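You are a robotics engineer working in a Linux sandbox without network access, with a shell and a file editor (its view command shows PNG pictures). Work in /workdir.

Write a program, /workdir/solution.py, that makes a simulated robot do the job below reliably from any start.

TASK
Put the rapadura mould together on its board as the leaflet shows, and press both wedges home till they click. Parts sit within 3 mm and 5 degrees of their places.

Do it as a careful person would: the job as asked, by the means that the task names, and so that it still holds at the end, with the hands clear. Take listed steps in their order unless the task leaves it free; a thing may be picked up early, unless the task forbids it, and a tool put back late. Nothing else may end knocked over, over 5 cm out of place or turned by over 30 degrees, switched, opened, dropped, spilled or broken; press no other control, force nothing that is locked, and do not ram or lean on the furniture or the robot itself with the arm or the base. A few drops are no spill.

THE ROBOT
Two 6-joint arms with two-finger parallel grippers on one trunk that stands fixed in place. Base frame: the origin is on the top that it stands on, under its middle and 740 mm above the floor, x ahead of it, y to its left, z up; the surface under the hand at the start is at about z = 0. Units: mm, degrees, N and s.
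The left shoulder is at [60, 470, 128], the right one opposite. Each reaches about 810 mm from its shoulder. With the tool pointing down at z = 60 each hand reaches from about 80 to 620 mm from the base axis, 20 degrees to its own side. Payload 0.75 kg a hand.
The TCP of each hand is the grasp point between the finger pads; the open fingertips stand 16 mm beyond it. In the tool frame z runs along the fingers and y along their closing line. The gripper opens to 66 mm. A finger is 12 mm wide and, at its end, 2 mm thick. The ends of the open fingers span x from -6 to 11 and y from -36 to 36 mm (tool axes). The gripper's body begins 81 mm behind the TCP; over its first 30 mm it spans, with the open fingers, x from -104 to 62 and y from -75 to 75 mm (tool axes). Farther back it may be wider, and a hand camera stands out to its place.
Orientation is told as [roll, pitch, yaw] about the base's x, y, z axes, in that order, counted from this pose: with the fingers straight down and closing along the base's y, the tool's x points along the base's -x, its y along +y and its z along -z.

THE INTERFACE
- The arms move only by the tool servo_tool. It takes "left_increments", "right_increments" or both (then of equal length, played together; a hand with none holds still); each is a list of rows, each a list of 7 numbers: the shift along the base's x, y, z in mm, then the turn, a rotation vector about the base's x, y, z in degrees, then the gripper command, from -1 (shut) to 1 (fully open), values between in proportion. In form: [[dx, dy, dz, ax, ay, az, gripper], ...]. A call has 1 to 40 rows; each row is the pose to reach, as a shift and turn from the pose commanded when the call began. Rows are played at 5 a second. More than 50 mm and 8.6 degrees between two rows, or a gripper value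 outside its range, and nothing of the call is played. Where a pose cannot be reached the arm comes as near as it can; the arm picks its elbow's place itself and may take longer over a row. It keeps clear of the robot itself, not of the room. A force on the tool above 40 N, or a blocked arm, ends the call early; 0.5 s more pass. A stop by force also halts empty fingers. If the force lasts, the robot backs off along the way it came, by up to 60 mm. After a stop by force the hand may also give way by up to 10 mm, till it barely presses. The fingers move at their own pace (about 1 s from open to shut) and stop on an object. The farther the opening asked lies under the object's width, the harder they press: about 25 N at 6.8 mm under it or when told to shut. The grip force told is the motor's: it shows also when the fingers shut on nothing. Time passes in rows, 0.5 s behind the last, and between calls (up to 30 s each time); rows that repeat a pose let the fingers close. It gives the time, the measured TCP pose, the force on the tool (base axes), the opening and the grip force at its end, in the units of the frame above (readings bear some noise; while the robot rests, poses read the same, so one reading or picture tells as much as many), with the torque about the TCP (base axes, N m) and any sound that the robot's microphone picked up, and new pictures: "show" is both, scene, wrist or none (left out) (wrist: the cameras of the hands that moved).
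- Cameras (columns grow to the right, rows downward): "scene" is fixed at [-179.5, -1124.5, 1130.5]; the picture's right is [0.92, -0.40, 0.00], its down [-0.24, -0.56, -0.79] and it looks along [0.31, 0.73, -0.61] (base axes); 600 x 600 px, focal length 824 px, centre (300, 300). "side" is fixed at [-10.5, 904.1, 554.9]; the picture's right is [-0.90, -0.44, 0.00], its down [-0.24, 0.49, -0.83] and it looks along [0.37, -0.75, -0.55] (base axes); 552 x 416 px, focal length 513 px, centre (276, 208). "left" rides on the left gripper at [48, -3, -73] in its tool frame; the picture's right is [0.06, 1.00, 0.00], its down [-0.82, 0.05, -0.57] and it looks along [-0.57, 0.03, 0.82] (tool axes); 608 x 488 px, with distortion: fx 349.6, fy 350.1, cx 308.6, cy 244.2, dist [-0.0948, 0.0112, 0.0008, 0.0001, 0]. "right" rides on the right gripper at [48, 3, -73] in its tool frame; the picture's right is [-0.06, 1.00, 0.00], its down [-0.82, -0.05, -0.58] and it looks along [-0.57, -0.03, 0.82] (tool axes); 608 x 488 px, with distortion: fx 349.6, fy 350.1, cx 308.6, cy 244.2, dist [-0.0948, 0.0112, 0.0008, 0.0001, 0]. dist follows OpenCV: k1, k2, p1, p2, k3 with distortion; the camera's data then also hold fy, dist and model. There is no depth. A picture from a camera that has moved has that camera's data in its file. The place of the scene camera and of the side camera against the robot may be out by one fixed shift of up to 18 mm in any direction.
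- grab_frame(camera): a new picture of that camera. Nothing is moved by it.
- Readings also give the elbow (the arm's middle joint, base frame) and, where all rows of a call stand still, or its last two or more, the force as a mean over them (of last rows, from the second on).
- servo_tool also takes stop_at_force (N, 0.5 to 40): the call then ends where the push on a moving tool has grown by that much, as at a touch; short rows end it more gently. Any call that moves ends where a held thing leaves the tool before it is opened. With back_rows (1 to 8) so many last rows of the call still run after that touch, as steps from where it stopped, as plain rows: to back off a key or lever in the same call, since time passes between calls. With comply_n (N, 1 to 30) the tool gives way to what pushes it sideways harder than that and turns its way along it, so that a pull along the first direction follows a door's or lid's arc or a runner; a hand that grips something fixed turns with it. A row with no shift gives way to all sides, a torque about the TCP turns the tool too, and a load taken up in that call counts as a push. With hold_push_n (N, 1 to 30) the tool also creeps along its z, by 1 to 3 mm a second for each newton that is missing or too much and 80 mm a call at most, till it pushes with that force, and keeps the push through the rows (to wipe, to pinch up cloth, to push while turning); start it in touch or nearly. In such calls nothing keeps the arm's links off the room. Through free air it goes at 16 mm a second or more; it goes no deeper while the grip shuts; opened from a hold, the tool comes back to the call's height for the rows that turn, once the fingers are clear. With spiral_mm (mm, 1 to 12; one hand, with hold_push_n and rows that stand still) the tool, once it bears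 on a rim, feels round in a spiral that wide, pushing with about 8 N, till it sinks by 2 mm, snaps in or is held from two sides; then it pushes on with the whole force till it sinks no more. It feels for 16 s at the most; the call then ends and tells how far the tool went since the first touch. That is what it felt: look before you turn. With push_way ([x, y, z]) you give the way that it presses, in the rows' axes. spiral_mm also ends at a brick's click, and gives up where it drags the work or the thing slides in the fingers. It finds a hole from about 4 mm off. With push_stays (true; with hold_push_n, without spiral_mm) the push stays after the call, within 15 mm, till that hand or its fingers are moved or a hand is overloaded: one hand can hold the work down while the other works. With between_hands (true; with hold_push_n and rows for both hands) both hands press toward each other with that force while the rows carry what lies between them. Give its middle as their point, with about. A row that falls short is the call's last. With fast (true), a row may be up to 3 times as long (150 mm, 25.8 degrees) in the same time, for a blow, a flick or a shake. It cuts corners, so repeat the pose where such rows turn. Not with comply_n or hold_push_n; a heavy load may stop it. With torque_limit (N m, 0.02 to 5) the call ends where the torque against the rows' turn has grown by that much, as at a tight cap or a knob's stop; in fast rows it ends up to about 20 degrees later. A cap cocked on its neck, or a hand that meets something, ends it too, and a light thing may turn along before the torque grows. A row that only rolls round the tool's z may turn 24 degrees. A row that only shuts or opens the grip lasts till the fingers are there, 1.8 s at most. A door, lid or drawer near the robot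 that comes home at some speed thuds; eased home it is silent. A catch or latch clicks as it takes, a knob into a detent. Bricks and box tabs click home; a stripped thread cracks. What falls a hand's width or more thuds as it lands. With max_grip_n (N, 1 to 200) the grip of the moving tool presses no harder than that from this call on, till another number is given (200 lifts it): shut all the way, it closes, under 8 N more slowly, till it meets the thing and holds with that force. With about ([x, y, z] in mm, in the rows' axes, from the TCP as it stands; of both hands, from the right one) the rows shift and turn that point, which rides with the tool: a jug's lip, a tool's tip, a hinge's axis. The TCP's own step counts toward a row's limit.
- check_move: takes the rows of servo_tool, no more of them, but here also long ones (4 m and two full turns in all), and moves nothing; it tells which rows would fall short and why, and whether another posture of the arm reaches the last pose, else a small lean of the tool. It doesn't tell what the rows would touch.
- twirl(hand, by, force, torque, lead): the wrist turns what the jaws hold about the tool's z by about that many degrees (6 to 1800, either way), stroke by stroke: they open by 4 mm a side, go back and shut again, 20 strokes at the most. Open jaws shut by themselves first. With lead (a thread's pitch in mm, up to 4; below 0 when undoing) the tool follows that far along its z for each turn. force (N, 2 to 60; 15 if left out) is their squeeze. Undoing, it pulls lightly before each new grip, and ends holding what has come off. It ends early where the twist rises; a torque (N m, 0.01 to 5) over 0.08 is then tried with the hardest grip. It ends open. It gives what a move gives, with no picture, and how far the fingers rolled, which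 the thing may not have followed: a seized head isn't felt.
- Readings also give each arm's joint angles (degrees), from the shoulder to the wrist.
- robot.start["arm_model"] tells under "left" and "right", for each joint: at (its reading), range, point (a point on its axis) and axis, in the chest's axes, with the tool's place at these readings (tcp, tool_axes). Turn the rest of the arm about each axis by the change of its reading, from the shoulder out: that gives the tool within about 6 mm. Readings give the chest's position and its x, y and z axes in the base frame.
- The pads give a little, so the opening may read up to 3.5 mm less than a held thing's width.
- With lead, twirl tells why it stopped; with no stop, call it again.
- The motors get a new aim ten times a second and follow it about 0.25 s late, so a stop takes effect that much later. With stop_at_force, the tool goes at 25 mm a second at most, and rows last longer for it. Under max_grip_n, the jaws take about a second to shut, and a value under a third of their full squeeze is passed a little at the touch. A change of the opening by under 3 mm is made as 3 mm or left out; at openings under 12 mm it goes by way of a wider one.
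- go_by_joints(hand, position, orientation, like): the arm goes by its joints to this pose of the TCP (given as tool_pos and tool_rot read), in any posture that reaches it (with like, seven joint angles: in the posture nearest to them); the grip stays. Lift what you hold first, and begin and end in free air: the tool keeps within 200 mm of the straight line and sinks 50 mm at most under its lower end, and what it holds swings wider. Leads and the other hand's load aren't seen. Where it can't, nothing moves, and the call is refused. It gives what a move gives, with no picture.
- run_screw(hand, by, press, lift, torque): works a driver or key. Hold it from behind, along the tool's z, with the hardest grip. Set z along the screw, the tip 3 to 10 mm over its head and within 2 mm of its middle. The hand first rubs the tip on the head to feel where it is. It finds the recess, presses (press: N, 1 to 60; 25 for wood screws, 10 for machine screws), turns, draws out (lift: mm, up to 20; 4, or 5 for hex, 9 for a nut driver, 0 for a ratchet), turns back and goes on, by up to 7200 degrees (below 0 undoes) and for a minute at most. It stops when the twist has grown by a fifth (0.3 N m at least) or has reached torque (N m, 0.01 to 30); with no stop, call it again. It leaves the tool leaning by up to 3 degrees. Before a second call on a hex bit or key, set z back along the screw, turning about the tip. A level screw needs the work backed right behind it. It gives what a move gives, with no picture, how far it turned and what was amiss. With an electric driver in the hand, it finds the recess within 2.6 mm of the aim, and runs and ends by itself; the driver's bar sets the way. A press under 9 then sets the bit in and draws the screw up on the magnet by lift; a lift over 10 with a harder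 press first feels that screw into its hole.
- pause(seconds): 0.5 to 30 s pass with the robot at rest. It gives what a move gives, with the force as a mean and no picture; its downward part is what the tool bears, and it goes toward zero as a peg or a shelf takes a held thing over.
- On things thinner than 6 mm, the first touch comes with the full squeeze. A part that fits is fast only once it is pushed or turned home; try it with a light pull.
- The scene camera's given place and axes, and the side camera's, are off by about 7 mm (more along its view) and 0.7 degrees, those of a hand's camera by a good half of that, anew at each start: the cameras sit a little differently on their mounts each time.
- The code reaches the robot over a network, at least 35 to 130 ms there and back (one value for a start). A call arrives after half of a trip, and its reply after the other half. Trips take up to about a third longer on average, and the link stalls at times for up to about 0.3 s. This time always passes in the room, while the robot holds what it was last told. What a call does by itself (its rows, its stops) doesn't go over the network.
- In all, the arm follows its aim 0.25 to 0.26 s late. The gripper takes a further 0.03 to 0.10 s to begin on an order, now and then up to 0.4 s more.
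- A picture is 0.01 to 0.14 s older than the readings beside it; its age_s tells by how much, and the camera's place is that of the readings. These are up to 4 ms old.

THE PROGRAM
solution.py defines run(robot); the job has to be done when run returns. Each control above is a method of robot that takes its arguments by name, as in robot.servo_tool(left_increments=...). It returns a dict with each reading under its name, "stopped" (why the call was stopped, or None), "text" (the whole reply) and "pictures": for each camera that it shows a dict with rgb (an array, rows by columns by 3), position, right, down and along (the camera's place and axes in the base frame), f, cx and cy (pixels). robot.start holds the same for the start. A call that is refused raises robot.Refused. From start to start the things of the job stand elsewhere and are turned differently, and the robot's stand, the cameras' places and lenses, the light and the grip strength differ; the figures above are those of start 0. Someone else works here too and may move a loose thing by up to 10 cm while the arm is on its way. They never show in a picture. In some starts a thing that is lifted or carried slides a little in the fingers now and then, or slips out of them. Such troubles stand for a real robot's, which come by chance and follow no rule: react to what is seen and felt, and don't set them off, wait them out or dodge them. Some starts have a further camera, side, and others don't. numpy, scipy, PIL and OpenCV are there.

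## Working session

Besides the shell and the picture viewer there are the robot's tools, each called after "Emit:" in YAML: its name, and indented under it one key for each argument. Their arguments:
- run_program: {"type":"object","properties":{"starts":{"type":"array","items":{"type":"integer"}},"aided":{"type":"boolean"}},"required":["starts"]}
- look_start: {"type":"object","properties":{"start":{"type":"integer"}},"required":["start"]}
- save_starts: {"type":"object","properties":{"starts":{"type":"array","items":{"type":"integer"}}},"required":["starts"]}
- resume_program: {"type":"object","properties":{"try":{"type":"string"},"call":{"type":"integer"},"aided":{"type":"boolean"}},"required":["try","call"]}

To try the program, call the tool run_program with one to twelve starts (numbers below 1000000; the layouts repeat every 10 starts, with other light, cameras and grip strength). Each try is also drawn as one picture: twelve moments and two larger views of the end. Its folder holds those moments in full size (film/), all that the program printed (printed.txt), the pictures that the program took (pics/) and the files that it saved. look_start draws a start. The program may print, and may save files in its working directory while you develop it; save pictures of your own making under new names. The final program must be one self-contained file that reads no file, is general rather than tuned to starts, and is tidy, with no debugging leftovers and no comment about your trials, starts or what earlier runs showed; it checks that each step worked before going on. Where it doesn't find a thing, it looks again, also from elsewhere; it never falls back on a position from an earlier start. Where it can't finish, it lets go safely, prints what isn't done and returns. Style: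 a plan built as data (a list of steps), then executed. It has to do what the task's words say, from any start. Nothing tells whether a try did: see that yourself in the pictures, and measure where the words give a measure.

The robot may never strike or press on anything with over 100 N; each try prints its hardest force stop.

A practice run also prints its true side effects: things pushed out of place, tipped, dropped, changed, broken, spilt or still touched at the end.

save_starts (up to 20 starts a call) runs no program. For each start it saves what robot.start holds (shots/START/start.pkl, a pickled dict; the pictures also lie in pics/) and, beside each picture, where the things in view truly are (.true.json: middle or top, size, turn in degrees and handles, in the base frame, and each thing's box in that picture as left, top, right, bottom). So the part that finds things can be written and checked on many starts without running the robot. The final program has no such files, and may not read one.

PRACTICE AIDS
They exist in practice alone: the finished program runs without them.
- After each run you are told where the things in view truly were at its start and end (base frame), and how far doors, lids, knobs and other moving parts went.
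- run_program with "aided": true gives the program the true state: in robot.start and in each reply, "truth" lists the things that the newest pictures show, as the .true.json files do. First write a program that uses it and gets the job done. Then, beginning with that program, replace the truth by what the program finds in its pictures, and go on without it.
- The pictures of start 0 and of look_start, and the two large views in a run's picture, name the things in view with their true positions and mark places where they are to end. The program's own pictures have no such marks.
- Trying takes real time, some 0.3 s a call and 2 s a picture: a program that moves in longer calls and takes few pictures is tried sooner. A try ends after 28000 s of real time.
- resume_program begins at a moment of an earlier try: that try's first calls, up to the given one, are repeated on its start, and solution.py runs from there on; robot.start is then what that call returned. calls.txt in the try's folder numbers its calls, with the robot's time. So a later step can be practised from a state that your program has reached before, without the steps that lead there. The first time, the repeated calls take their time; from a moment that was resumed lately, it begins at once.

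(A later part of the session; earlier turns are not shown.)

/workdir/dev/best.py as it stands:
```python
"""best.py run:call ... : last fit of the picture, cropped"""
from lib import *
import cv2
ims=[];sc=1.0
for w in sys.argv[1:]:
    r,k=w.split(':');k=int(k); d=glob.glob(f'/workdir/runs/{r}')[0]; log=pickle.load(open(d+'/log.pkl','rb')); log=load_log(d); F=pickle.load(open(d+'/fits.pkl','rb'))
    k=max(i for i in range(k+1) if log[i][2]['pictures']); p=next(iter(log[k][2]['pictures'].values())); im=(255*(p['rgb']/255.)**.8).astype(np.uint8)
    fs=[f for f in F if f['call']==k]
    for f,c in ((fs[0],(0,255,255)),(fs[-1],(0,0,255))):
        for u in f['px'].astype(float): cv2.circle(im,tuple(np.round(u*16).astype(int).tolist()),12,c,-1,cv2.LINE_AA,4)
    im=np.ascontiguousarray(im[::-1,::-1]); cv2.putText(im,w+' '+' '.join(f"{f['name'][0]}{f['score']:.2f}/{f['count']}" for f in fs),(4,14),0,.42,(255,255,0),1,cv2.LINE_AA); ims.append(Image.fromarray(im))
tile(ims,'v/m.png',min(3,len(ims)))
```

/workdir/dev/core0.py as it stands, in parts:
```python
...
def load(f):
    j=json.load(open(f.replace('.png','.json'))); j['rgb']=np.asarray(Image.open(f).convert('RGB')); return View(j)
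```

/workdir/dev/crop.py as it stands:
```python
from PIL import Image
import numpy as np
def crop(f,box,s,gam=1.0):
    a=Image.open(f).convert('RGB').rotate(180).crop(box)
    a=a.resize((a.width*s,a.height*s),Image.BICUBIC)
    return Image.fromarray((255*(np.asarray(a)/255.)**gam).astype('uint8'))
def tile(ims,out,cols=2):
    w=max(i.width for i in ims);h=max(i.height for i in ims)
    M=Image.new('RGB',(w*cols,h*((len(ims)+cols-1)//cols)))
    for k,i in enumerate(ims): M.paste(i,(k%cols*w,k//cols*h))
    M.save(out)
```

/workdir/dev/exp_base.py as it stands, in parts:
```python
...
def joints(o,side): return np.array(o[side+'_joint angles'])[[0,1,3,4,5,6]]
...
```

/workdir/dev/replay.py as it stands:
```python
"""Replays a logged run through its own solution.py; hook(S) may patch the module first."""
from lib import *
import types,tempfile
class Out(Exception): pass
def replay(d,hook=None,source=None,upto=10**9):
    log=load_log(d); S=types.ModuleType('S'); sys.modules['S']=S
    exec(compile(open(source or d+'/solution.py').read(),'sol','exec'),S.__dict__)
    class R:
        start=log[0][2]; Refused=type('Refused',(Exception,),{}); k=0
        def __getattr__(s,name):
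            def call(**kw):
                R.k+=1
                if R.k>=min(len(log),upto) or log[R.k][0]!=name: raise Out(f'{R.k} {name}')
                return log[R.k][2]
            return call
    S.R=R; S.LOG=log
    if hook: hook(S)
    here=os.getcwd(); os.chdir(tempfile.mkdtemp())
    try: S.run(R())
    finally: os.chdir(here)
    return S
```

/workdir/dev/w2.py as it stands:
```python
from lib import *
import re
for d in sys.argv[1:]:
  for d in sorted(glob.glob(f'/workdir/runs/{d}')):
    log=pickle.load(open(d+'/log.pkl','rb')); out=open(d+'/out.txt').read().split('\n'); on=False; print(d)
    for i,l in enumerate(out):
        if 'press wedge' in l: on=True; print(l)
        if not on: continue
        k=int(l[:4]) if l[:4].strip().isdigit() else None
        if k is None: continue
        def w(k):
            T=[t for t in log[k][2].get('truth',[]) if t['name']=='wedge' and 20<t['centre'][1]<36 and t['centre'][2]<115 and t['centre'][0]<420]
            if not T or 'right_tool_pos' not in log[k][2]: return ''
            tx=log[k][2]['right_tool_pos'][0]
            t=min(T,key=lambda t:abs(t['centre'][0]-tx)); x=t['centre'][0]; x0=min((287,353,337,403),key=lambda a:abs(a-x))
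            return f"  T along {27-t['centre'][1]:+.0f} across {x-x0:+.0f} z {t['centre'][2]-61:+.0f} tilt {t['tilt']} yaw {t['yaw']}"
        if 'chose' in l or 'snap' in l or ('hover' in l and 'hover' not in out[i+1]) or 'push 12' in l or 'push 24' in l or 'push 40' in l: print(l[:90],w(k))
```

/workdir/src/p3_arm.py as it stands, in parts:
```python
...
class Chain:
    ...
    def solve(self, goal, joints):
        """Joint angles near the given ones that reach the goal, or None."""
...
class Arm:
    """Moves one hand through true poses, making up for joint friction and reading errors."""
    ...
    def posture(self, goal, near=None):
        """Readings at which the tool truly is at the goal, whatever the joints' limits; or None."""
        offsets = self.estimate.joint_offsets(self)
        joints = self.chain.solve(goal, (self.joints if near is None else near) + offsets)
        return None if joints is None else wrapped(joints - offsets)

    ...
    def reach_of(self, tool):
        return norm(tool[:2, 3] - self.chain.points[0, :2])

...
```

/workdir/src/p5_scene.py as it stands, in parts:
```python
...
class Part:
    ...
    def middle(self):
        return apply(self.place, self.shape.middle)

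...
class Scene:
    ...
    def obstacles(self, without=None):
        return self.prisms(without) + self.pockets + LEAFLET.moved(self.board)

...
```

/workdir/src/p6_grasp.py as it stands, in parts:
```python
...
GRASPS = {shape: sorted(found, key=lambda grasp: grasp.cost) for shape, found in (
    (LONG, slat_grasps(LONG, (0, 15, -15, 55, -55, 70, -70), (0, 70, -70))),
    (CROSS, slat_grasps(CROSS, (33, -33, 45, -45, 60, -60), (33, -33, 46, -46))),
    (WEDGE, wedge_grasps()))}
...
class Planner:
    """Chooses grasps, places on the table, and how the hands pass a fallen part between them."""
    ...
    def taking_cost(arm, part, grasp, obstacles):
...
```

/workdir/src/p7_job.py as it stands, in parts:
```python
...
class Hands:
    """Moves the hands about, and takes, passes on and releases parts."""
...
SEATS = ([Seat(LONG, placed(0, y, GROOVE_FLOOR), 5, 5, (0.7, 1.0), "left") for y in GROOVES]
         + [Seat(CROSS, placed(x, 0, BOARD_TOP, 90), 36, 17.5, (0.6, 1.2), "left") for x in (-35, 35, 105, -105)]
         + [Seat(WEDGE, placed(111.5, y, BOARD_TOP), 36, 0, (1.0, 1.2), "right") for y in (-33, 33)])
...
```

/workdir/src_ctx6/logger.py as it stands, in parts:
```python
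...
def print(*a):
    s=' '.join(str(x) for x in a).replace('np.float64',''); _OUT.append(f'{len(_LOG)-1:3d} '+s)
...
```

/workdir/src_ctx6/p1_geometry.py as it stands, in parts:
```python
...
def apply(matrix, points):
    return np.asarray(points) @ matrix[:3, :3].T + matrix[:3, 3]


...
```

View /workdir/v/m.png

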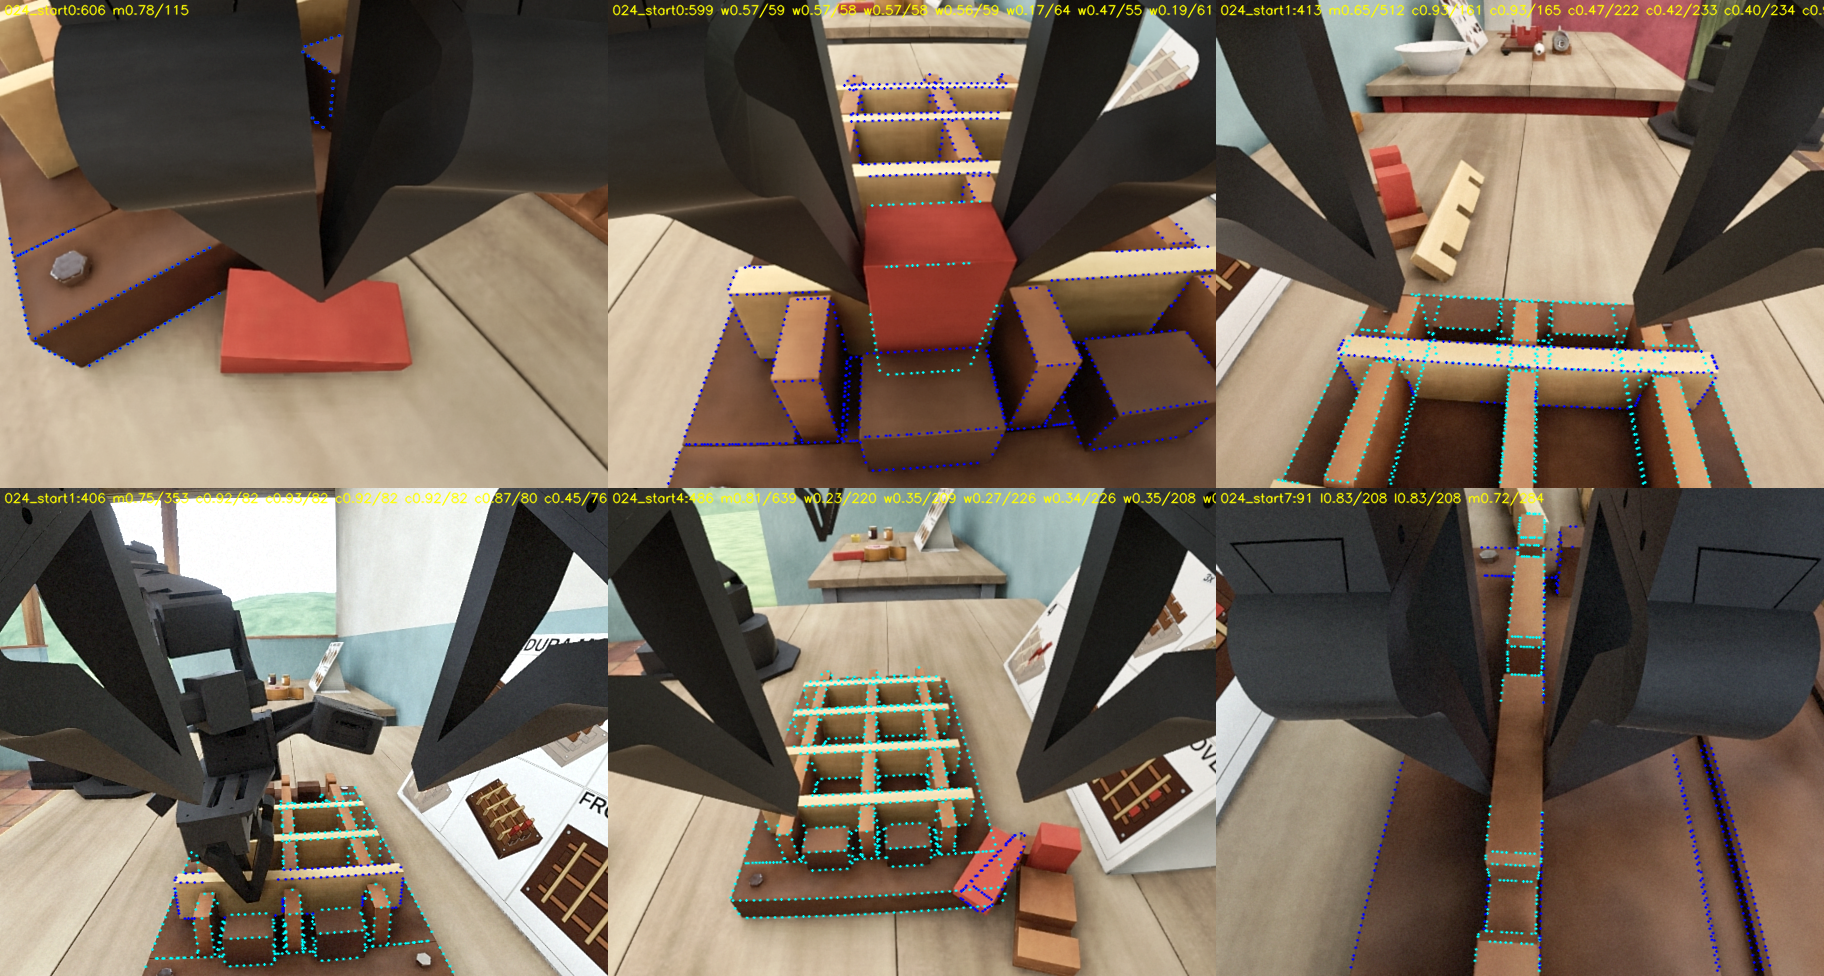

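```bash
cd /workdir/dev; python3 w2.py 024_start0 024_start1 024_start5 024_start7 | grep -v "push 24" | cut -c1-140; grep -h still ../runs/024_start[0157]/out.txt | awk '{print ($3<0.5?"low":"ok"), ($5>0.65?"slid_hi":"slid_lo")}' | sort | uniq -c
```

```text
/workdir/runs/024_start0
485 press wedge 1 home
485   chose [492. -94.  37.] [  5.4   0.   57.5  23.5  -0.  178.5] 1.7 
506 press wedge 1 home: TROUBLE forced drop
533 press wedge 1 home
545   chose [ 495.4 -145.7   37. ] [  5.4   0.   57.5  23.5  -0.  178.5] 1.7 
569    hover 1 0.79 [ 0.1  1.5  6.3  0.3  0.2 -0. ] [-0.3 -1.8 -3.7]   T along +1 across +1 z +6 tilt 0 yaw -90.0
575    hover 1 1.89 [-1.4  2.3  7.9  0.6  0.5 -0.1] [3.4 5.4 0.3]   T along -1 across +2 z +8 tilt 1 yaw -90.0
576    push 12 [ 1.2  1.7 -7.8 -0.6  0.5  0. ] [-5.3 -9.3  5.7]   T along -3 across +3 z +0 tilt 0 yaw -90.0
583    push 40 [ 1.6  2.5 -9.7 -0.6  0.5 -0.1] [ -5.3 -11.7  20.6]   T along -3 across +3 z +0 tilt 0 yaw -90.0
597    hover 2.5 0.92 [ 1.  -0.   4.2  0.3  0.3 -0. ] [ 4.4  3.8 -3.6]   T along +0 across +0 z +4 tilt 1 yaw -90.0
598    push 12 [ 0.4  1.1 -3.2 -0.1  0.  -0. ] [-1.2 -2.3  8.7]   T along -1 across +0 z +1 tilt 0 yaw -90.0
600    !! None snap 29.1 [335.   33.1  83.7]   T along -1 across +0 z +0 tilt 0 yaw -90.0
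604 press wedge 2 home
663 press wedge 2 home: TROUBLE the wedge has slipped out of the fingers
681 press wedge 2 home
770    hover 1 0.94 [ 1.   1.1  7.   0.4  0.4 -0.2] [-6.4 -8.2 -1.5]   T along +1 across +1 z +7 tilt 1 yaw -90.0
771    push 12 [-1.3  0.4 -5.4 -0.2  0.4  0.1] [-2.9 -1.5  1.7]   T along +0 across -1 z +2 tilt 1 yaw -90.0
776    !! None snap 28.8 [401.5  31.7  85.9]   T along +0 across +0 z +0 tilt 0 yaw -90.0
/workdir/runs/024_start1
604 press wedge 1 home
604   chose [ 524.4 -194.3   37. ] [  5.4   0.   57.5  23.5  -0.  178.5] 1.9 
629    hover 1 0.71 [ 0.7 -0.3  4.6  0.3  0.4 -0. ] [ 7.6 10.5  0.3]   T along +0 across -1 z +5 tilt 1 yaw -90.0
630    push 12 [ 0.6  0.5 -3.8 -0.2  0.2 -0.1] [-5.9 -9.6  5.9]   T along -1 across +0 z +1 tilt 1 yaw -90.0
634    !! None snap 28.8 [333.8  33.   86.9]   T along -1 across +0 z +0 tilt 1 yaw -90.0
638 press wedge 2 home
638   chose [ 499.5 -148.1   37. ] [  7.1  -0.   57.4  39.   -0.  175.7] 4.7   T along +0 across +0 z +0 tilt 0 yaw -90.0
657 press wedge 2 home: TROUBLE forced drop
675 press wedge 2 home
748    hover 1 0.47 [0.1 0.5 9.3 0.7 0.4 0.2] [8.  8.  0.6]   T along -2 across -1 z +10 tilt 1 yaw -90.0
754    hover 1 2.46 [ 1.7  3.   4.7  0.4  0.3 -0.1] [10.4 11.5  0.7]   T along -2 across +2 z +7 tilt 3 yaw -90.0
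755    push 12 [ 0.6  0.  -7.1 -0.5  0.5  0.1] [-10.2 -12.5   1.2]   T along -2 across +3 z +0 tilt 2 yaw -90.0
762    push 40 [ 1.4  1.6 -8.1 -0.2  0.8 -0. ] [-10.7 -13.   17.7]   T along -3 across +3 z +0 tilt 0 yaw -90.0
775    hover 2.5 0.17 [1.6 0.6 6.2 0.3 0.4 0.2] [5.7 5.7 0.5]   T along -1 across +1 z +9 tilt 0 yaw -90.0
776    push 12 [ 0.3  0.1 -6.8 -0.6  0.6 -0. ] [ -9.9 -11.3   1.9]   T along -1 across +1 z +2 tilt 1 yaw -90.0
781    !! None snap 28.8 [399.5  25.   84.2]   T along -1 across +0 z +0 tilt 1 yaw -90.0
/workdir/runs/024_start5
427 press wedge 1 home
427   chose [ 460.6 -148.4   37. ] [  3.   0.  57.   0.  -0. 180.] 0.1 
439 press wedge 1 home: TROUBLE forced drop
466 press wedge 1 home
480   chose [463.  -92.6  37. ] [  3.   0.  57.   0.  -0. 180.] 0.1 
508    hover 1 0.48 [-0.2  0.1  5.3  0.2  0.7 -0.1] [-3.8 -7.5 -1.7]   T along +0 across +0 z +6 tilt 0 yaw -90.0
509    push 12 [-0.3 -0.  -4.9 -0.2  0.1  0. ] [-2.3 -2.7  9.5]   T along +0 across +0 z +1 tilt 0 yaw -90.0
511    !! None snap 28.8 [286.3  34.3  85.7]   T along +0 across +0 z +0 tilt 0 yaw -90.0
515 press wedge 2 home
562    hover 1 0.9 [-0.3 -0.2  5.4  0.   0.7  0.3] [ 6.5 10.2  0.4]   T along -1 across +0 z +6 tilt 1 yaw -90.0
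564    hover 1 0.93 [0.7 1.4 4.6 0.1 0.2 0.3] [ 6.1  9.3 -0.9]   T along -2 across +2 z +7 tilt 2 yaw -90.0
565    push 12 [-0.3  1.1 -5.6 -0.5  0.8  0. ] [ -7.4 -12.5   5.4]   T along -3 across +1 z +1 tilt 1 yaw -90.0
572    push 40 [ 1.2  2.2 -7.7 -0.2  0.9  0.1] [-5.2 -8.  20.7]   T along -3 across +3 z +0 tilt 1 yaw -90.0
581    hover 2.5 0.39 [2.2 0.6 4.5 0.2 0.2 0.2] [ 3.6  6.6 -1.5]   T along +0 across +1 z +6 tilt 0 yaw -90.0
582    push 12 [ 0.1  0.8 -4.8 -0.4  0.6  0.1] [-3.7 -5.1  7.8]   T along -1 across +1 z +1 tilt 1 yaw -90.0
586    !! None snap 28.8 [353.8  25.6  84.1]   T along -1 across +1 z +0 tilt 2 yaw -90.0
/workdir/runs/024_start7
525 press wedge 1 home
525   chose [468.8 -97.8  37. ] [  5.4   0.   57.5  23.5  -0.  178.5] 1.8 
542 press wedge 1 home: TROUBLE forced drop
569 press wedge 1 home
581   chose [485.2 -45.6  37. ] [  7.1  -0.   57.4  39.   -0.  175.7] 5.2 
605    hover 1 0.27 [0.1 0.1 5.6 0.4 0.5 0. ] [ 2.6  4.6 -2. ]   T along +0 across -1 z +6 tilt 1 yaw -90.0
606    push 12 [ 0.   0.5 -4.4 -0.4  0.1 -0.1] [-1.4 -5.3  7.3]   T along +0 across +0 z +1 tilt 1 yaw -90.0
610    !! None snap 28.8 [283.1  36.5  87.1]   T along -1 across +0 z +0 tilt 0 yaw -90.0
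614 press wedge 2 home
670    hover 1 0.34 [-0.   0.5  9.   0.3  0.4  0.2] [3.6 5.1 1.6]   T along -2 across +0 z +10 tilt 1 yaw -90.0
676    hover 1 2.08 [ 2.1  1.8  5.2  0.2  0.3 -0. ] [ -6.1 -13.   -0.6]   T along -2 across +1 z +7 tilt 4 yaw -90.0
677    push 12 [ 0.2 -0.4 -5.6 -0.5  0.2 -0. ] [-4.8 -7.3  4.8]   T along -1 across +1 z +1 tilt 3 yaw -90.0
684    push 40 [ 0.8  2.  -7.2 -0.3  0.4 -0.1] [ -6.7 -10.7  17.9]   T along -3 across +1 z +0 tilt 1 yaw -90.0
691    hover 2.5 0.5 [ 2.4  0.6  4.2  0.2  0.4 -0.1] [-0.7 -0.7  1.5]   T along +0 across +0 z +5 tilt 0 yaw -90.0
693    hover 2.5 0.39 [ 2.4  0.   3.1  0.1 -0.   0.1] [1.4 1.7 0.3]   T along -1 across +0 z +5 tilt 0 yaw -90.0
694    push 12 [ 0.2 -0.1 -3.6 -0.1 -0.  -0. ] [1.6 2.  8.9]   T along -1 across +0 z +1 tilt 0 yaw -90.0
698    !! None snap 28.8 [348.7  31.5  84.7]   T along -1 across +0 z +0 tilt 1 yaw -90.0
      4 low slid_hi
      2 low slid_lo
     27 ok slid_hi
      1 ok slid_lo
```

```bash
cd /workdir/dev; sed "s/('hover' in l and 'hover' not in out\[i+1\])/'hover' in l or 'still' in l or 'line up' in l/" w2.py > w3.py; python3 w3.py 024_start1 024_start7 024_start0 | awk '($1>=740 && $1<=756) || ($1>=660 && $1<=678 && !/press/)|| ($1>=564 && $1<=577)' | cut -c1-150; cd ..; python3 dev/best.py 024_start1:749 024_start7:671 024_start0:570
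```

```text
741    line up 1.67 [ 1.   0.9 44.4 -0.   0.1 -0. ] 
746    line up 0.88 [ 2.   0.9 45.3  0.2  0.2  0.1] 
748    hover 1 0.47 [0.1 0.5 9.3 0.7 0.4 0.2] [8.  8.  0.6]   T along -2 across -1 z +10 tilt 1 yaw -90.0
749       still 0.44 slid 0.64 [ 2.4  0.  -1.5  0.  -2.5 -0. ] 
750    hover 1 2.53 [2.3 2.4 5.7 0.3 0.3 0.1] [10.2 10.6  1.3]   T along -2 across +2 z +8 tilt 3 yaw -90.0
751    hover 1 1.36 [ 2.1 -0.1  1.8  0.1 -0.2  0.1] [-1.3 -3.1  0.5]   T along -2 across -1 z +4 tilt 2 yaw -90.0
752    hover 1 2.14 [ 1.9  2.4  3.4  0.2  0.2 -0.1] [-2.5 -4.1 -0.3]   T along -2 across +2 z +6 tilt 3 yaw -90.0
753    hover 1 2.34 [ 1.6  2.9  4.7  0.3  0.3 -0.1] [10.6 10.7  0.6]   T along -2 across +2 z +7 tilt 3 yaw -90.0
754    hover 1 2.46 [ 1.7  3.   4.7  0.4  0.3 -0.1] [10.4 11.5  0.7]   T along -2 across +2 z +7 tilt 3 yaw -90.0
755    push 12 [ 0.6  0.  -7.1 -0.5  0.5  0.1] [-10.2 -12.5   1.2]   T along -2 across +3 z +0 tilt 2 yaw -90.0
569 press wedge 1 home
668    line up 0.46 [ 2.6 -0.5 43.2 -0.1  0.   0.1] 
670    hover 1 0.34 [-0.   0.5  9.   0.3  0.4  0.2] [3.6 5.1 1.6]   T along -2 across +0 z +10 tilt 1 yaw -90.0
671       still 0.44 slid 0.65 [ 4.2 -0.  -0.4 -0.  -3.8  0. ] 
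672    hover 1 2.85 [2.4 2.6 6.7 0.4 0.2 0. ] [5.8 8.1 1.5]   T along -1 across +2 z +9 tilt 4 yaw -90.0
673    hover 1 1.55 [2.1 0.8 2.2 0.  0.2 0. ] [-0.1 -2.4  2.2]   T along -2 across +0 z +4 tilt 4 yaw -90.0
674    hover 1 2.58 [2.  2.8 5.2 0.5 0.  0. ] [-1.5 -3.4 -0.7]   T along -2 across +2 z +7 tilt 4 yaw -90.0
675    hover 1 2.23 [2.2 1.8 4.7 0.4 0.3 0.2] [8.  8.7 0.7]   T along -2 across +1 z +6 tilt 4 yaw -90.0
676    hover 1 2.08 [ 2.1  1.8  5.2  0.2  0.3 -0. ] [ -6.1 -13.   -0.6]   T along -2 across +1 z +7 tilt 4 yaw -90.0
677    push 12 [ 0.2 -0.4 -5.6 -0.5  0.2 -0. ] [-4.8 -7.3  4.8]   T along -1 across +1 z +1 tilt 3 yaw -90.0
565       still 0.73 slid 0.8 [-1.5  0.   0.7 -0.   1.3 -0.1] 
565    line up 0.23 [ 2.7  0.1 44.8 -0.   0.1 -0.1] 
567    hover 1 2.76 [-1.8  3.4  8.7  0.4  0.8 -0.1] [6.1 9.4 0.4]   T along -1 across +2 z +8 tilt 1 yaw -90.0
568    hover 1 2.17 [-1.6  2.1  6.   0.4  0.7  0. ] [ 7.3 10.7  0.1]   T along -1 across +1 z +5 tilt 1 yaw -90.0
569    hover 1 0.79 [ 0.1  1.5  6.3  0.3  0.2 -0. ] [-0.3 -1.8 -3.7]   T along +1 across +1 z +6 tilt 0 yaw -90.0
570       still 0.53 slid 0.58 [-1.5 -0.2  0.7 -0.1  1.2 -0. ] 
571    hover 1 1.28 [-0.5  2.   6.9  0.4  0.3 -0. ] [ 0.6 -0.8 -2.7]   T along -1 across +1 z +7 tilt 1 yaw -90.0
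572    hover 1 1.82 [-1.1  2.4  7.4  0.5  0.4 -0.1] [ 2.2  5.3 -0.3]   T along -1 across +2 z +7 tilt 1 yaw -90.0
573    hover 1 1.93 [-1.4  2.3  7.6  0.5  0.5 -0.1] [5.  8.6 0.1]   T along -1 across +2 z +7 tilt 1 yaw -90.0
574    hover 1 1.86 [-1.4  2.2  7.7  0.5  0.5 -0.1] [ 4.7  8.7 -1.1]   T along -1 across +2 z +8 tilt 1 yaw -90.0
575    hover 1 1.89 [-1.4  2.3  7.9  0.6  0.5 -0.1] [3.4 5.4 0.3]   T along -1 across +2 z +8 tilt 1 yaw -90.0
576    push 12 [ 1.2  1.7 -7.8 -0.6  0.5  0. ] [-5.3 -9.3  5.7]   T along -3 across +3 z +0 tilt 0 yaw -90.0
```

View /workdir/v/m.png

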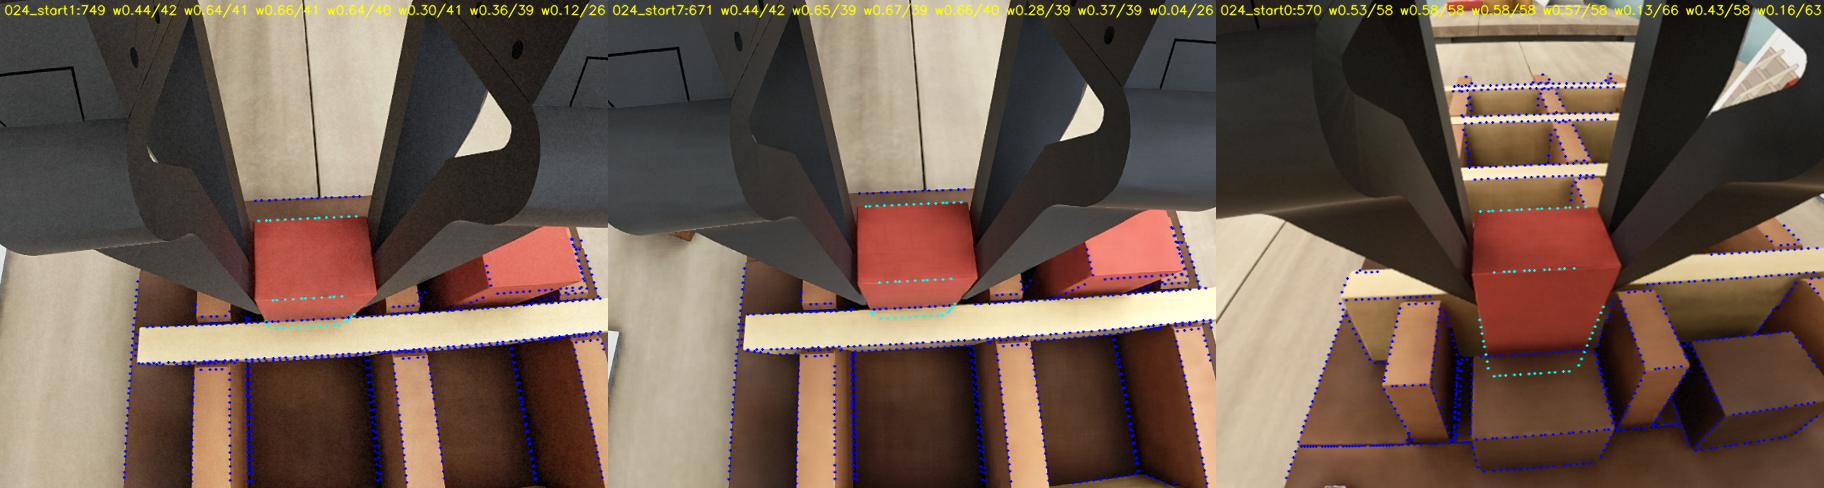

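```bash
cd /workdir/dev; cat > t_j.py <<'EOF'
from replay import *
run,a,b=sys.argv[1],int(sys.argv[2]),int(sys.argv[3])
def hook(S):
    fol=S.Arm.follow
    def new(self,path,touching=False,**o):
        k=S.R.k+1; j0=self.joints.copy(); want=self.posture(path[-1]); r=fol(self,path,touching,**o)
        if a<=k<=b:
            cmd=self.chain.solve(self.aim,self.joints)
            print(k,'T' if touching else ' ','want',want-j0,'moved',self.joints-j0,'lag',cmd-self.joints)
            if k==a: print(self.friction.state.T, self.joints, self.reach_of(self.tool))
        return r
    S.Arm.follow=new
    S.print=lambda *a:None
    sp=np.set_printoptions; np.set_printoptions=lambda **k:None
try: replay('/workdir/runs/'+run,hook,upto=b+1)
except Exception as e: pass
EOF
python3 t_j.py 024_start0 561 576 2>&1 | grep -E "want|^ ?\[" | cut -c1-170
```

```text
561   want [-0.28 -0.51  6.95 -0.22 -6.13 -1.18] moved [-0.4  -0.92  6.98 -0.38 -6.   -1.22] lag [-0.29 -2.26 -0.88  0.45  0.18 -0.42]
[[-0.14  0.56 -1.3   0.5   0.42 -0.27]
 [ 0.21  1.11  0.44  0.13  0.17  0.16]] [ 58.8   36.2   55.7    6.72  74.52 -31.88] 570.4378498363076
562   want [ 0.12  0.41 -0.03  0.16 -0.14  0.03] moved [ 0.09  0.54 -0.03  0.44 -0.25 -0.09] lag [ 0.09  0.24 -1.27  0.35  0.36 -0.18]
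563   want [ 0.03 -0.12 -0.   -0.28  0.11  0.12] moved [ 0.02  0.13 -0.27 -0.14  0.77 -0.03] lag [-0.15 -2.74 -1.03  0.15 -0.04  0.04]
564   want [ 0.01 -0.25  0.27 -0.14 -0.65  0.16] moved [-0.02 -0.29  0.12 -0.04 -0.43  0.21] lag [-0.11 -2.53 -0.71  0.15 -0.06 -0.11]
566 T want [ 0.09  0.81  3.3   0.11 -3.98 -0.64] moved [ 0.24  1.45  2.54 -0.23 -3.59 -0.35] lag [-0.08 -0.35 -0.04  0.81 -0.29 -0.69]
567 T want [-0.13 -0.32  3.27  0.51 -3.63 -0.74] moved [-0.33 -0.09  2.12  0.62 -3.14 -0.84] lag [-0.15 -2.8   0.34  0.36 -0.38 -0.31]
568 T want [ 0.2  -0.23  1.14 -0.11 -0.49  0.1 ] moved [ 0.12 -0.03  0.56 -0.04 -0.44 -0.03] lag [ 0.15 -2.77 -0.22  0.15  0.06  0.06]
569 T want [ 0.08 -0.2   0.58 -0.08 -0.05  0.13] moved [ 0.05  0.04 -0.23 -0.25  0.64  0.25] lag [ 0.1  -2.81  0.    0.4  -0.4  -0.19]
571 T want [ 0.02 -0.42  1.07  0.2  -1.14 -0.23] moved [ 0.01 -0.11  0.05 -0.02 -0.42 -0.06] lag [-0.14 -2.87  0.21  0.69 -0.61 -0.57]
572 T want [ 0.01 -0.31  1.02  0.22 -0.72 -0.17] moved [ 0.01  0.01 -0.1  -0.04 -0.05  0.04] lag [-0.15 -2.88  0.32  0.73 -0.56 -0.62]
573 T want [ 0.   -0.32  1.12  0.26 -0.67 -0.21] moved [ 0.   -0.04  0.06  0.06 -0.1  -0.02] lag [-0.14 -2.84  0.26  0.67 -0.46 -0.6 ]
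574 T want [-0.   -0.28  1.06  0.2  -0.57 -0.19] moved [ 0.01 -0.02  0.01 -0.    0.01  0.01] lag [-0.14 -2.82  0.25  0.67 -0.47 -0.61]
575 T want [-0.01 -0.26  1.05  0.2  -0.57 -0.2 ] moved [ 0.03 -0.05  0.05 -0.1  -0.06  0.07] lag [-0.17 -2.77  0.19  0.77 -0.41 -0.68]
576 T want [ 0.    1.2   0.   -0.01 -0.    0.  ] moved [-0.06  1.41 -1.11  0.11  0.47 -0.05] lag [-0.08  0.07 -0.14  0.24 -0.24 -0.19]
```

```bash
cd /workdir/dev; python3 - <<'EOF'
from lib import *
log=pickle.load(open('/workdir/runs/024_start0/log.pkl','rb'))
import re
for k in (564,566): print(k,log[k][2]['text'][:900].split('truth')[0],'\n')
for k in range(545,578):
    n,kw,o=log[k]
    if 'right_increments' in kw: print(k,len(kw['right_increments']),np.array(kw['right_increments'][-1])[:6].round(1),o['right_tool_pos'],o['right_wrist_force'],o['right_wrist_torque'])
EOF
python3 t_j.py 024_start0 545 561 2>&1 | grep -E "want|^ ?\[" | cut -c1-170
```

```text
564 t: 907.2
left_tool_pos: [255.3, 415.6, 239.9]
left_tool_rot: [-1.4, 0.6, 0.5]
left_wrist_force: [2.3, 0.5, 0.7]
left_wrist_torque: [-0.01, -0.03, 0.02]
left_opening: 65.9
left_gripper_force: 0.0
left_joint angles: [14.1, -29.5, 0.0, 115.5, 1.5, 94.2, 14.6]
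left_elbow: [-32.9, 493.0, 417.9]
right_tool_pos: [335.7, 32.4, 129.5]
right_tool_rot: [-1.0, -15.0, 89.7]
right_wrist_force: [5.7, 10.9, 1.4]
right_wrist_torque: [-0.13, 0.11, 0.0]
right_opening: 28.8
right_gripper_force: 25.1
right_joint angles: [58.9, 36.6, 0.0, 55.5, 6.9, 74.6, -31.8]
right_elbow: [177.1, -275.9, 332.9]
right joints allow a turn about the tool's z of: [200.0, -140.0]
chest position: [-0.1, 0.1, 127.9]
chest axes: [[1.0, 0.0, 0.0], [0.0, 1.0, 0.0], [0.0, 0.0, 1.0]] 

566 t: 909.6
left_tool_pos: [255.3, 415.6, 240.0]
left_tool_rot: [-1.4, 0.5, 0.5]
left_wrist_force: [0.6, -0.9, 0.6]
left_wrist_torque: [-0.04, -0.03, 0.05]
left_opening: 65.9
left_gripper_force: 0.1
left_joint angles: [14.1, -29.5, 0.0, 115.5, 1.5, 94.3, 14.6]
left_elbow: [-32.9, 493.0, 417.9]
right_tool_pos: [335.8, 35.0, 102.5]
right_tool_rot: [-1.1, -14.5, 89.9]
right_wrist_force: [1.4, 0.9, 3.0]
right_wrist_torque: [-0.16, 0.07, 0.03]
right_opening: 28.8
right_gripper_force: 25.0
right_joint angles: [59.1, 38.0, 0.0, 58.0, 6.8, 71.0, -32.2]
right_elbow: [179.0, -270.8, 327.9]
right joints allow a turn about the tool's z of: [200.0, -140.0]
chest position: [-0.1, 0.1, 127.9]
chest axes: [[1.0, 0.0, 0.0], [0.0, 1.0, 0.0], [0.0, 0.0, 1.0]] 

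547 16 [ 237.3  260.1 -127.3    9.9  -12.5   93.5] [496.8, -146.0, 113.2] [0.4, -0.5, 2.4] [-0.14, 0.13, 0.04]
548 2 [ 0.2  5.4  0.9  0.4  0.4 -0.1] [495.3, -140.8, 108.9] [-9.2, -5.8, -1.9] [0.01, -0.18, -0.02]
549 2 [ 1.7 -0.  -0.9 -0.4 -0.2  0. ] [497.1, -139.7, 108.1] [-7.5, -5.5, -1.8] [0.15, -0.09, -0.05]
550 2 [ 2.  -0.5 -0.3  0.4 -0.1  0. ] [498.9, -138.4, 107.3] [-5.9, -3.5, -0.1] [-0.01, -0.03, -0.01]
551 2 [-3.1 -1.9 20.1  1.  -1.4 -0.4] [497.7, -139.1, 106.6] [9.2, 5.9, 0.5] [-0.04, 0.1, 0.05]
553 9 [  0.8  -0.9 -70.5  -0.2   2.5   0.5] [499.2, -139.7, 59.9] [1.4, 1.3, 1.7] [-0.13, 0.1, 0.02]
554 2 [-3.2  4.9 25.8  1.2 -1.8  0.5] [495.6, -137.6, 60.4] [-0.9, -1.1, -2.8] [0.07, -0.15, 0.0]
555 2 [ 3.4 -2.2  0.7 -0.  -0.7 -0.3] [496.8, -137.6, 60.8] [1.0, 1.1, -2.9] [0.06, -0.05, -0.04]
556 2 [0. 0. 0. 0. 0. 0.] [497.5, -138.1, 61.7] [-1.3, -0.6, -0.4] [0.02, -0.19, -0.05]
557 4 [ 2.4  1.2 26.5  0.1 -0.6  0.2] [499.9, -136.2, 85.3] [-0.3, -0.2, -4.1] [0.1, -0.11, -0.02]
558 6 [-0.4  0.1 49.9 -1.3  2.2  0. ] [501.9, -135.9, 158.4] [-10.3, -6.6, -3.3] [0.13, -0.1, 0.0]
559 15 [-168.7  174.3    1.8   -0.4    0.6   -4.6] [333.3, 36.4, 160.4] [-5.0, -10.4, -3.4] [0.15, -0.07, 0.01]
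561 2 [ 4.7 -7.8 -8.1  1.6 -1.5 -0.1] [337.0, 31.2, 132.1] [6.8, 11.1, 1.2] [-0.12, 0.13, 0.01]
562 2 [ -3.8   5.1 -27.7  -2.    1.7   0.3] [335.5, 33.2, 127.3] [0.7, 1.0, 2.3] [-0.17, 0.04, 0.04]
563 2 [ 1.9 -3.4 28.4  2.  -1.5 -0.4] [334.8, 31.7, 127.0] [0.4, 0.8, -3.7] [0.14, -0.08, 0.0]
564 2 [ 0.   0.1 -1.5  0.1 -0.1 -0.1] [335.7, 32.4, 129.5] [5.7, 10.9, 1.4] [-0.13, 0.11, 0.0]
566 8 [ -2.2   3.3 -52.5  -2.4   1.7   0.7] [335.8, 35.0, 102.5] [1.4, 0.9, 3.0] [-0.16, 0.07, 0.03]
567 5 [ 4.4 -0.3 13.3  2.8 -1.7 -0.4] [338.5, 36.1, 93.4] [6.1, 9.4, 0.4] [-0.18, 0.03, 0.02]
568 3 [-3.   1.6 -0.1 -0.1 -0.1  0.1] [337.2, 35.9, 90.7] [7.3, 10.7, 0.1] [-0.13, 0.13, 0.04]
569 2 [-0.3 -0.5 -0.2 -0.1  0.1  0. ] [336.7, 34.7, 91.0] [-0.3, -1.8, -3.7] [0.15, -0.07, -0.03]
571 2 [ 2.1  0.2  0.9  0.6 -0.2  0.1] [337.4, 35.8, 92.2] [0.6, -0.8, -2.7] [-0.05, 0.05, 0.01]
572 2 [-0.1  0.   0.   0.   0.   0. ] [337.7, 36.3, 92.7] [2.2, 5.3, -0.3] [-0.14, 0.11, 0.0]
573 2 [-0.1  0.1  0.   0.   0.   0. ] [337.6, 36.5, 92.9] [5.0, 8.6, 0.1] [-0.12, 0.14, 0.02]
574 2 [-0.  0.  0.  0.  0.  0.] [337.5, 36.5, 93.0] [4.7, 8.7, -1.1] [-0.15, 0.1, -0.02]
575 2 [-0.1  0.   0.   0.   0.   0. ] [337.5, 36.5, 93.2] [3.4, 5.4, 0.3] [-0.06, 0.02, 0.01]
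576 5 [  1.7   1.  -34.9  -3.1   1.6  -0.2] [338.7, 38.2, 85.3] [-5.3, -9.3, 5.7] [0.09, 0.01, -0.03]
577 3 [-0.  -2.  -6.7 -0.7  0.2 -0. ] [338.8, 38.3, 85.2] [1.5, 0.5, 14.6] [-0.28, 0.17, 0.01]
546   want [-43.07 -53.08  58.12   3.75  13.1    1.8 ] moved [-42.39 -53.44  58.04   3.77  13.56   2.2 ] lag [-0.9  -0.27 -0.24 -0.25 -0.03 -0.9 ]
547   want [ 12.59  61.99 -51.86  13.06 -17.79 -83.4 ] moved [ 12.21  60.29 -50.34  12.46 -18.19 -83.67] lag [ 0.05  0.85 -1.52  0.86  0.26 -0.42]
548   want [ 0.38  1.7  -1.52  0.6   0.41  0.27] moved [ 0.29  0.8  -0.48  0.75  0.01  0.12] lag [ 0.05  0.85 -2.52  0.56  0.94  0.01]
549   want [ 0.09  0.9  -1.04 -0.15  0.4   0.15] moved [ 0.07  0.58 -0.88 -0.23  0.35  0.28] lag [ 0.03  0.68 -2.25  0.36  0.82 -0.18]
550   want [ 0.03  0.33 -0.16  0.08  0.04 -0.13] moved [ 0.01  0.57 -0.84  0.01  0.28 -0.42] lag [-0.25  0.22 -1.47  0.73  0.26 -0.17]
551   want [ 0.02 -0.25  0.69  0.07 -0.24  0.29] moved [-0.13 -0.27  0.66  0.4  -0.3   0.08] lag [-0.12 -2.29 -0.95  0.35  0.36  0.16]
553   want [-0.22  1.81  5.74  1.85 -7.44 -2.99] moved [-0.5   2.13  5.52  1.74 -7.59 -2.97] lag [-0.23  0.09 -0.75  0.71  0.48 -0.36]
554   want [ 0.28 -0.32  0.22  0.11  0.15 -0.03] moved [ 0.24  0.01 -0.1   0.37  0.65  0.02] lag [ 0.11 -2.68 -0.58  0.36  0.33 -0.19]
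555   want [ 0.03 -0.32  0.31 -0.27 -0.5  -0.04] moved [ 0.04 -0.05 -0.   -0.29 -0.3  -0.13] lag [-0.17 -2.75 -0.5   0.28  0.1  -0.04]
557   want [-0.   -1.02 -2.1  -0.29  3.01  0.87] moved [ 0.01 -0.75 -3.25 -0.28  3.56  0.86] lag [-0.15 -2.84 -0.66  0.26  0.08  0.02]
558   want [ -0.    -1.28 -12.07  -0.68  12.91   3.47] moved [  0.01  -0.93 -12.44  -0.98  12.9    3.62] lag [-0.15 -0.15 -1.12  0.57  0.48 -0.15]
559   want [26.79  1.83 -3.69 -6.41 -3.37 31.56] moved [26.89  1.48 -3.05 -6.27 -3.64 31.68] lag [-0.01  0.36 -1.99  0.24  0.74 -0.17]
561   want [-0.28 -0.51  6.95 -0.22 -6.13 -1.18] moved [-0.4  -0.92  6.98 -0.38 -6.   -1.22] lag [-0.29 -2.26 -0.88  0.45  0.18 -0.42]
```

```bash
cd /workdir; for d in runs/020_*; do echo -n "$d pushes:"; grep -E "push 12|snap" $d/out.txt | awk '{printf " %s", ($2=="push"?"p":"S")}'; echo; done; grep -h -B1 "peck" runs/02[34]_*/out.txt | grep -c peck; grep -h -B1 "peck" runs/02[34]_*/out.txt | grep still | cut -c1-90 | head -40
```

```text
runs/020_start38 pushes: p S p S
runs/020_start43 pushes: p S p p p S
runs/020_start64 pushes: p S p p p p S
runs/020_start66 pushes: p S p S
runs/020_start67 pushes: p S p S
runs/020_start69 pushes: p S p S
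runs/020_start70 pushes: p S p S
runs/020_start72 pushes: p S p S
runs/020_start73 pushes: p S p S
runs/020_start75 pushes: p p p
161
 73       still 0.76 slid 0.81 [-0.9  0.1 -0.1 -0.   1.6 -0. ]
147       still 0.62 slid 0.82 [ 1.6 -0.1  0.5 -0.2 -2.4  0.3]
111       still 0.79 slid 0.84 [-0.6 -0.  -2.6 -0.1  0.7  0.1]
 51       still 0.58 slid 0.82 [ 0.7  0.   0.2  0.2 -1.9  0. ]
```

```bash
cd /workdir/dev; cat > t_sl.py <<'EOF'
from replay import *
from itertools import product
def hook(S):
    sl=S.Hands.slide_clear
    def new(self,first,part):
        ob=self.scene.obstacles(without=part)
        for arm in self.scene.arms.values():
            c=sorted((S.Planner.taking_cost(arm,part,g,ob),i) for i,g in enumerate(S.GRASPS[part.shape]))
            ok=[x for x in c if x[0]<80]
            print('SL',S.R.k,part.shape.name,part.middle.round(),arm.side,len(ok),[(round(float(x),1),S.apply(S.GRASPS[part.shape][i].shut_pose,S.PADS).round().tolist(),S.GRASPS[part.shape][i].shut_pose[:3,2].round(1).tolist()) for x,i in ok[:3]],flush=True)
        pickle.dump((S.R.k,part.shape.name,part.place,[(p.shape.name,p.place) for p in self.scene.loose if p is not part],self.scene.estimate.state,[S.SEATS.index(s) for s in self.scene.filled],[ (p.profile,p.axis,p.low,p.high,p.frame) for p in self.scene.pockets]),open(f'/workdir/dev/sl_{sys.argv[1]}_{S.R.k}.pkl','wb'))
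        return sl(self,first,part)
    S.Hands.slide_clear=new
    S.print=lambda *a:None
try: replay('/workdir/runs/'+sys.argv[1],hook,upto=int(sys.argv[2]))
except Exception as e: pass
EOF
(python3 t_sl.py 024_start0 700; python3 t_sl.py 024_start7 100;python3 t_sl.py 024_start3 570) 2>&1 | grep ^SL > /tmp/a.txt &
(python3 t_sl.py 024_start1 415; python3 t_sl.py 024_start4 535) 2>&1 | grep ^SL > /tmp/b.txt; wait; cat /tmp/a.txt /tmp/b.txt | cut -c1-250
```

```text
SL 604 wedge [335. -58.   5.] left 1 [(23.1, [2.0, 0.0, 16.0], [0.9, 0.0, -0.4])]
SL 604 wedge [335. -58.   5.] right 4 [(3.9, [1.0, 0.0, 14.0], [1.0, 0.0, -0.1]), (4.1, [1.0, 0.0, 14.0], [1.0, 0.0, -0.1]), (23.1, [2.0, 0.0, 16.0], [0.9, 0.0, -0.4])]
SL 627 wedge [333. -60.   5.] left 1 [(26.3, [2.0, 0.0, 16.0], [0.9, 0.0, -0.4])]
SL 627 wedge [333. -60.   5.] right 5 [(3.9, [1.0, 0.0, 14.0], [1.0, 0.0, -0.1]), (4.1, [1.0, 0.0, 14.0], [1.0, 0.0, -0.1]), (5.3, [6.0, 0.0, 45.0], [0.8, 0.0, 0.6])]
SL 696 wedge [330. -54.   5.] left 0 []
SL 696 wedge [330. -54.   5.] right 2 [(4.4, [1.0, 0.0, 14.0], [1.0, 0.0, -0.1]), (5.3, [1.0, 0.0, 14.0], [1.0, 0.0, -0.1])]
SL 95 long slat [340. 494.   6.] left 0 []
SL 95 long slat [340. 494.   6.] right 0 []
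SL 567 wedge [451. -53.  15.] left 0 []
SL 567 wedge [451. -53.  15.] right 0 []
SL 411 cross slat [ 447. -160.   16.] left 0 []
SL 411 cross slat [ 447. -160.   16.] right 15 [(29.9, [-60.0, 0.0, 25.0], [0.4, 0.0, -0.9]), (32.3, [-60.0, 0.0, 25.0], [0.5, 0.0, -0.9]), (34.5, [-60.0, 0.0, 25.0], [0.3, -0.0, -1.0])]
SL 491 wedge [418. -14.  41.] left 0 []
SL 491 wedge [418. -14.  41.] right 4 [(11.0, [10.0, 0.0, 14.0], [-1.0, 0.0, 0.1]), (12.7, [10.0, -0.0, 12.0], [-0.9, 0.0, 0.4]), (13.7, [10.0, 0.0, 11.0], [-0.8, -0.0, 0.6])]
SL 533 wedge [419. -38.  28.] left 0 []
SL 533 wedge [419. -38.  28.] right 0 []
```

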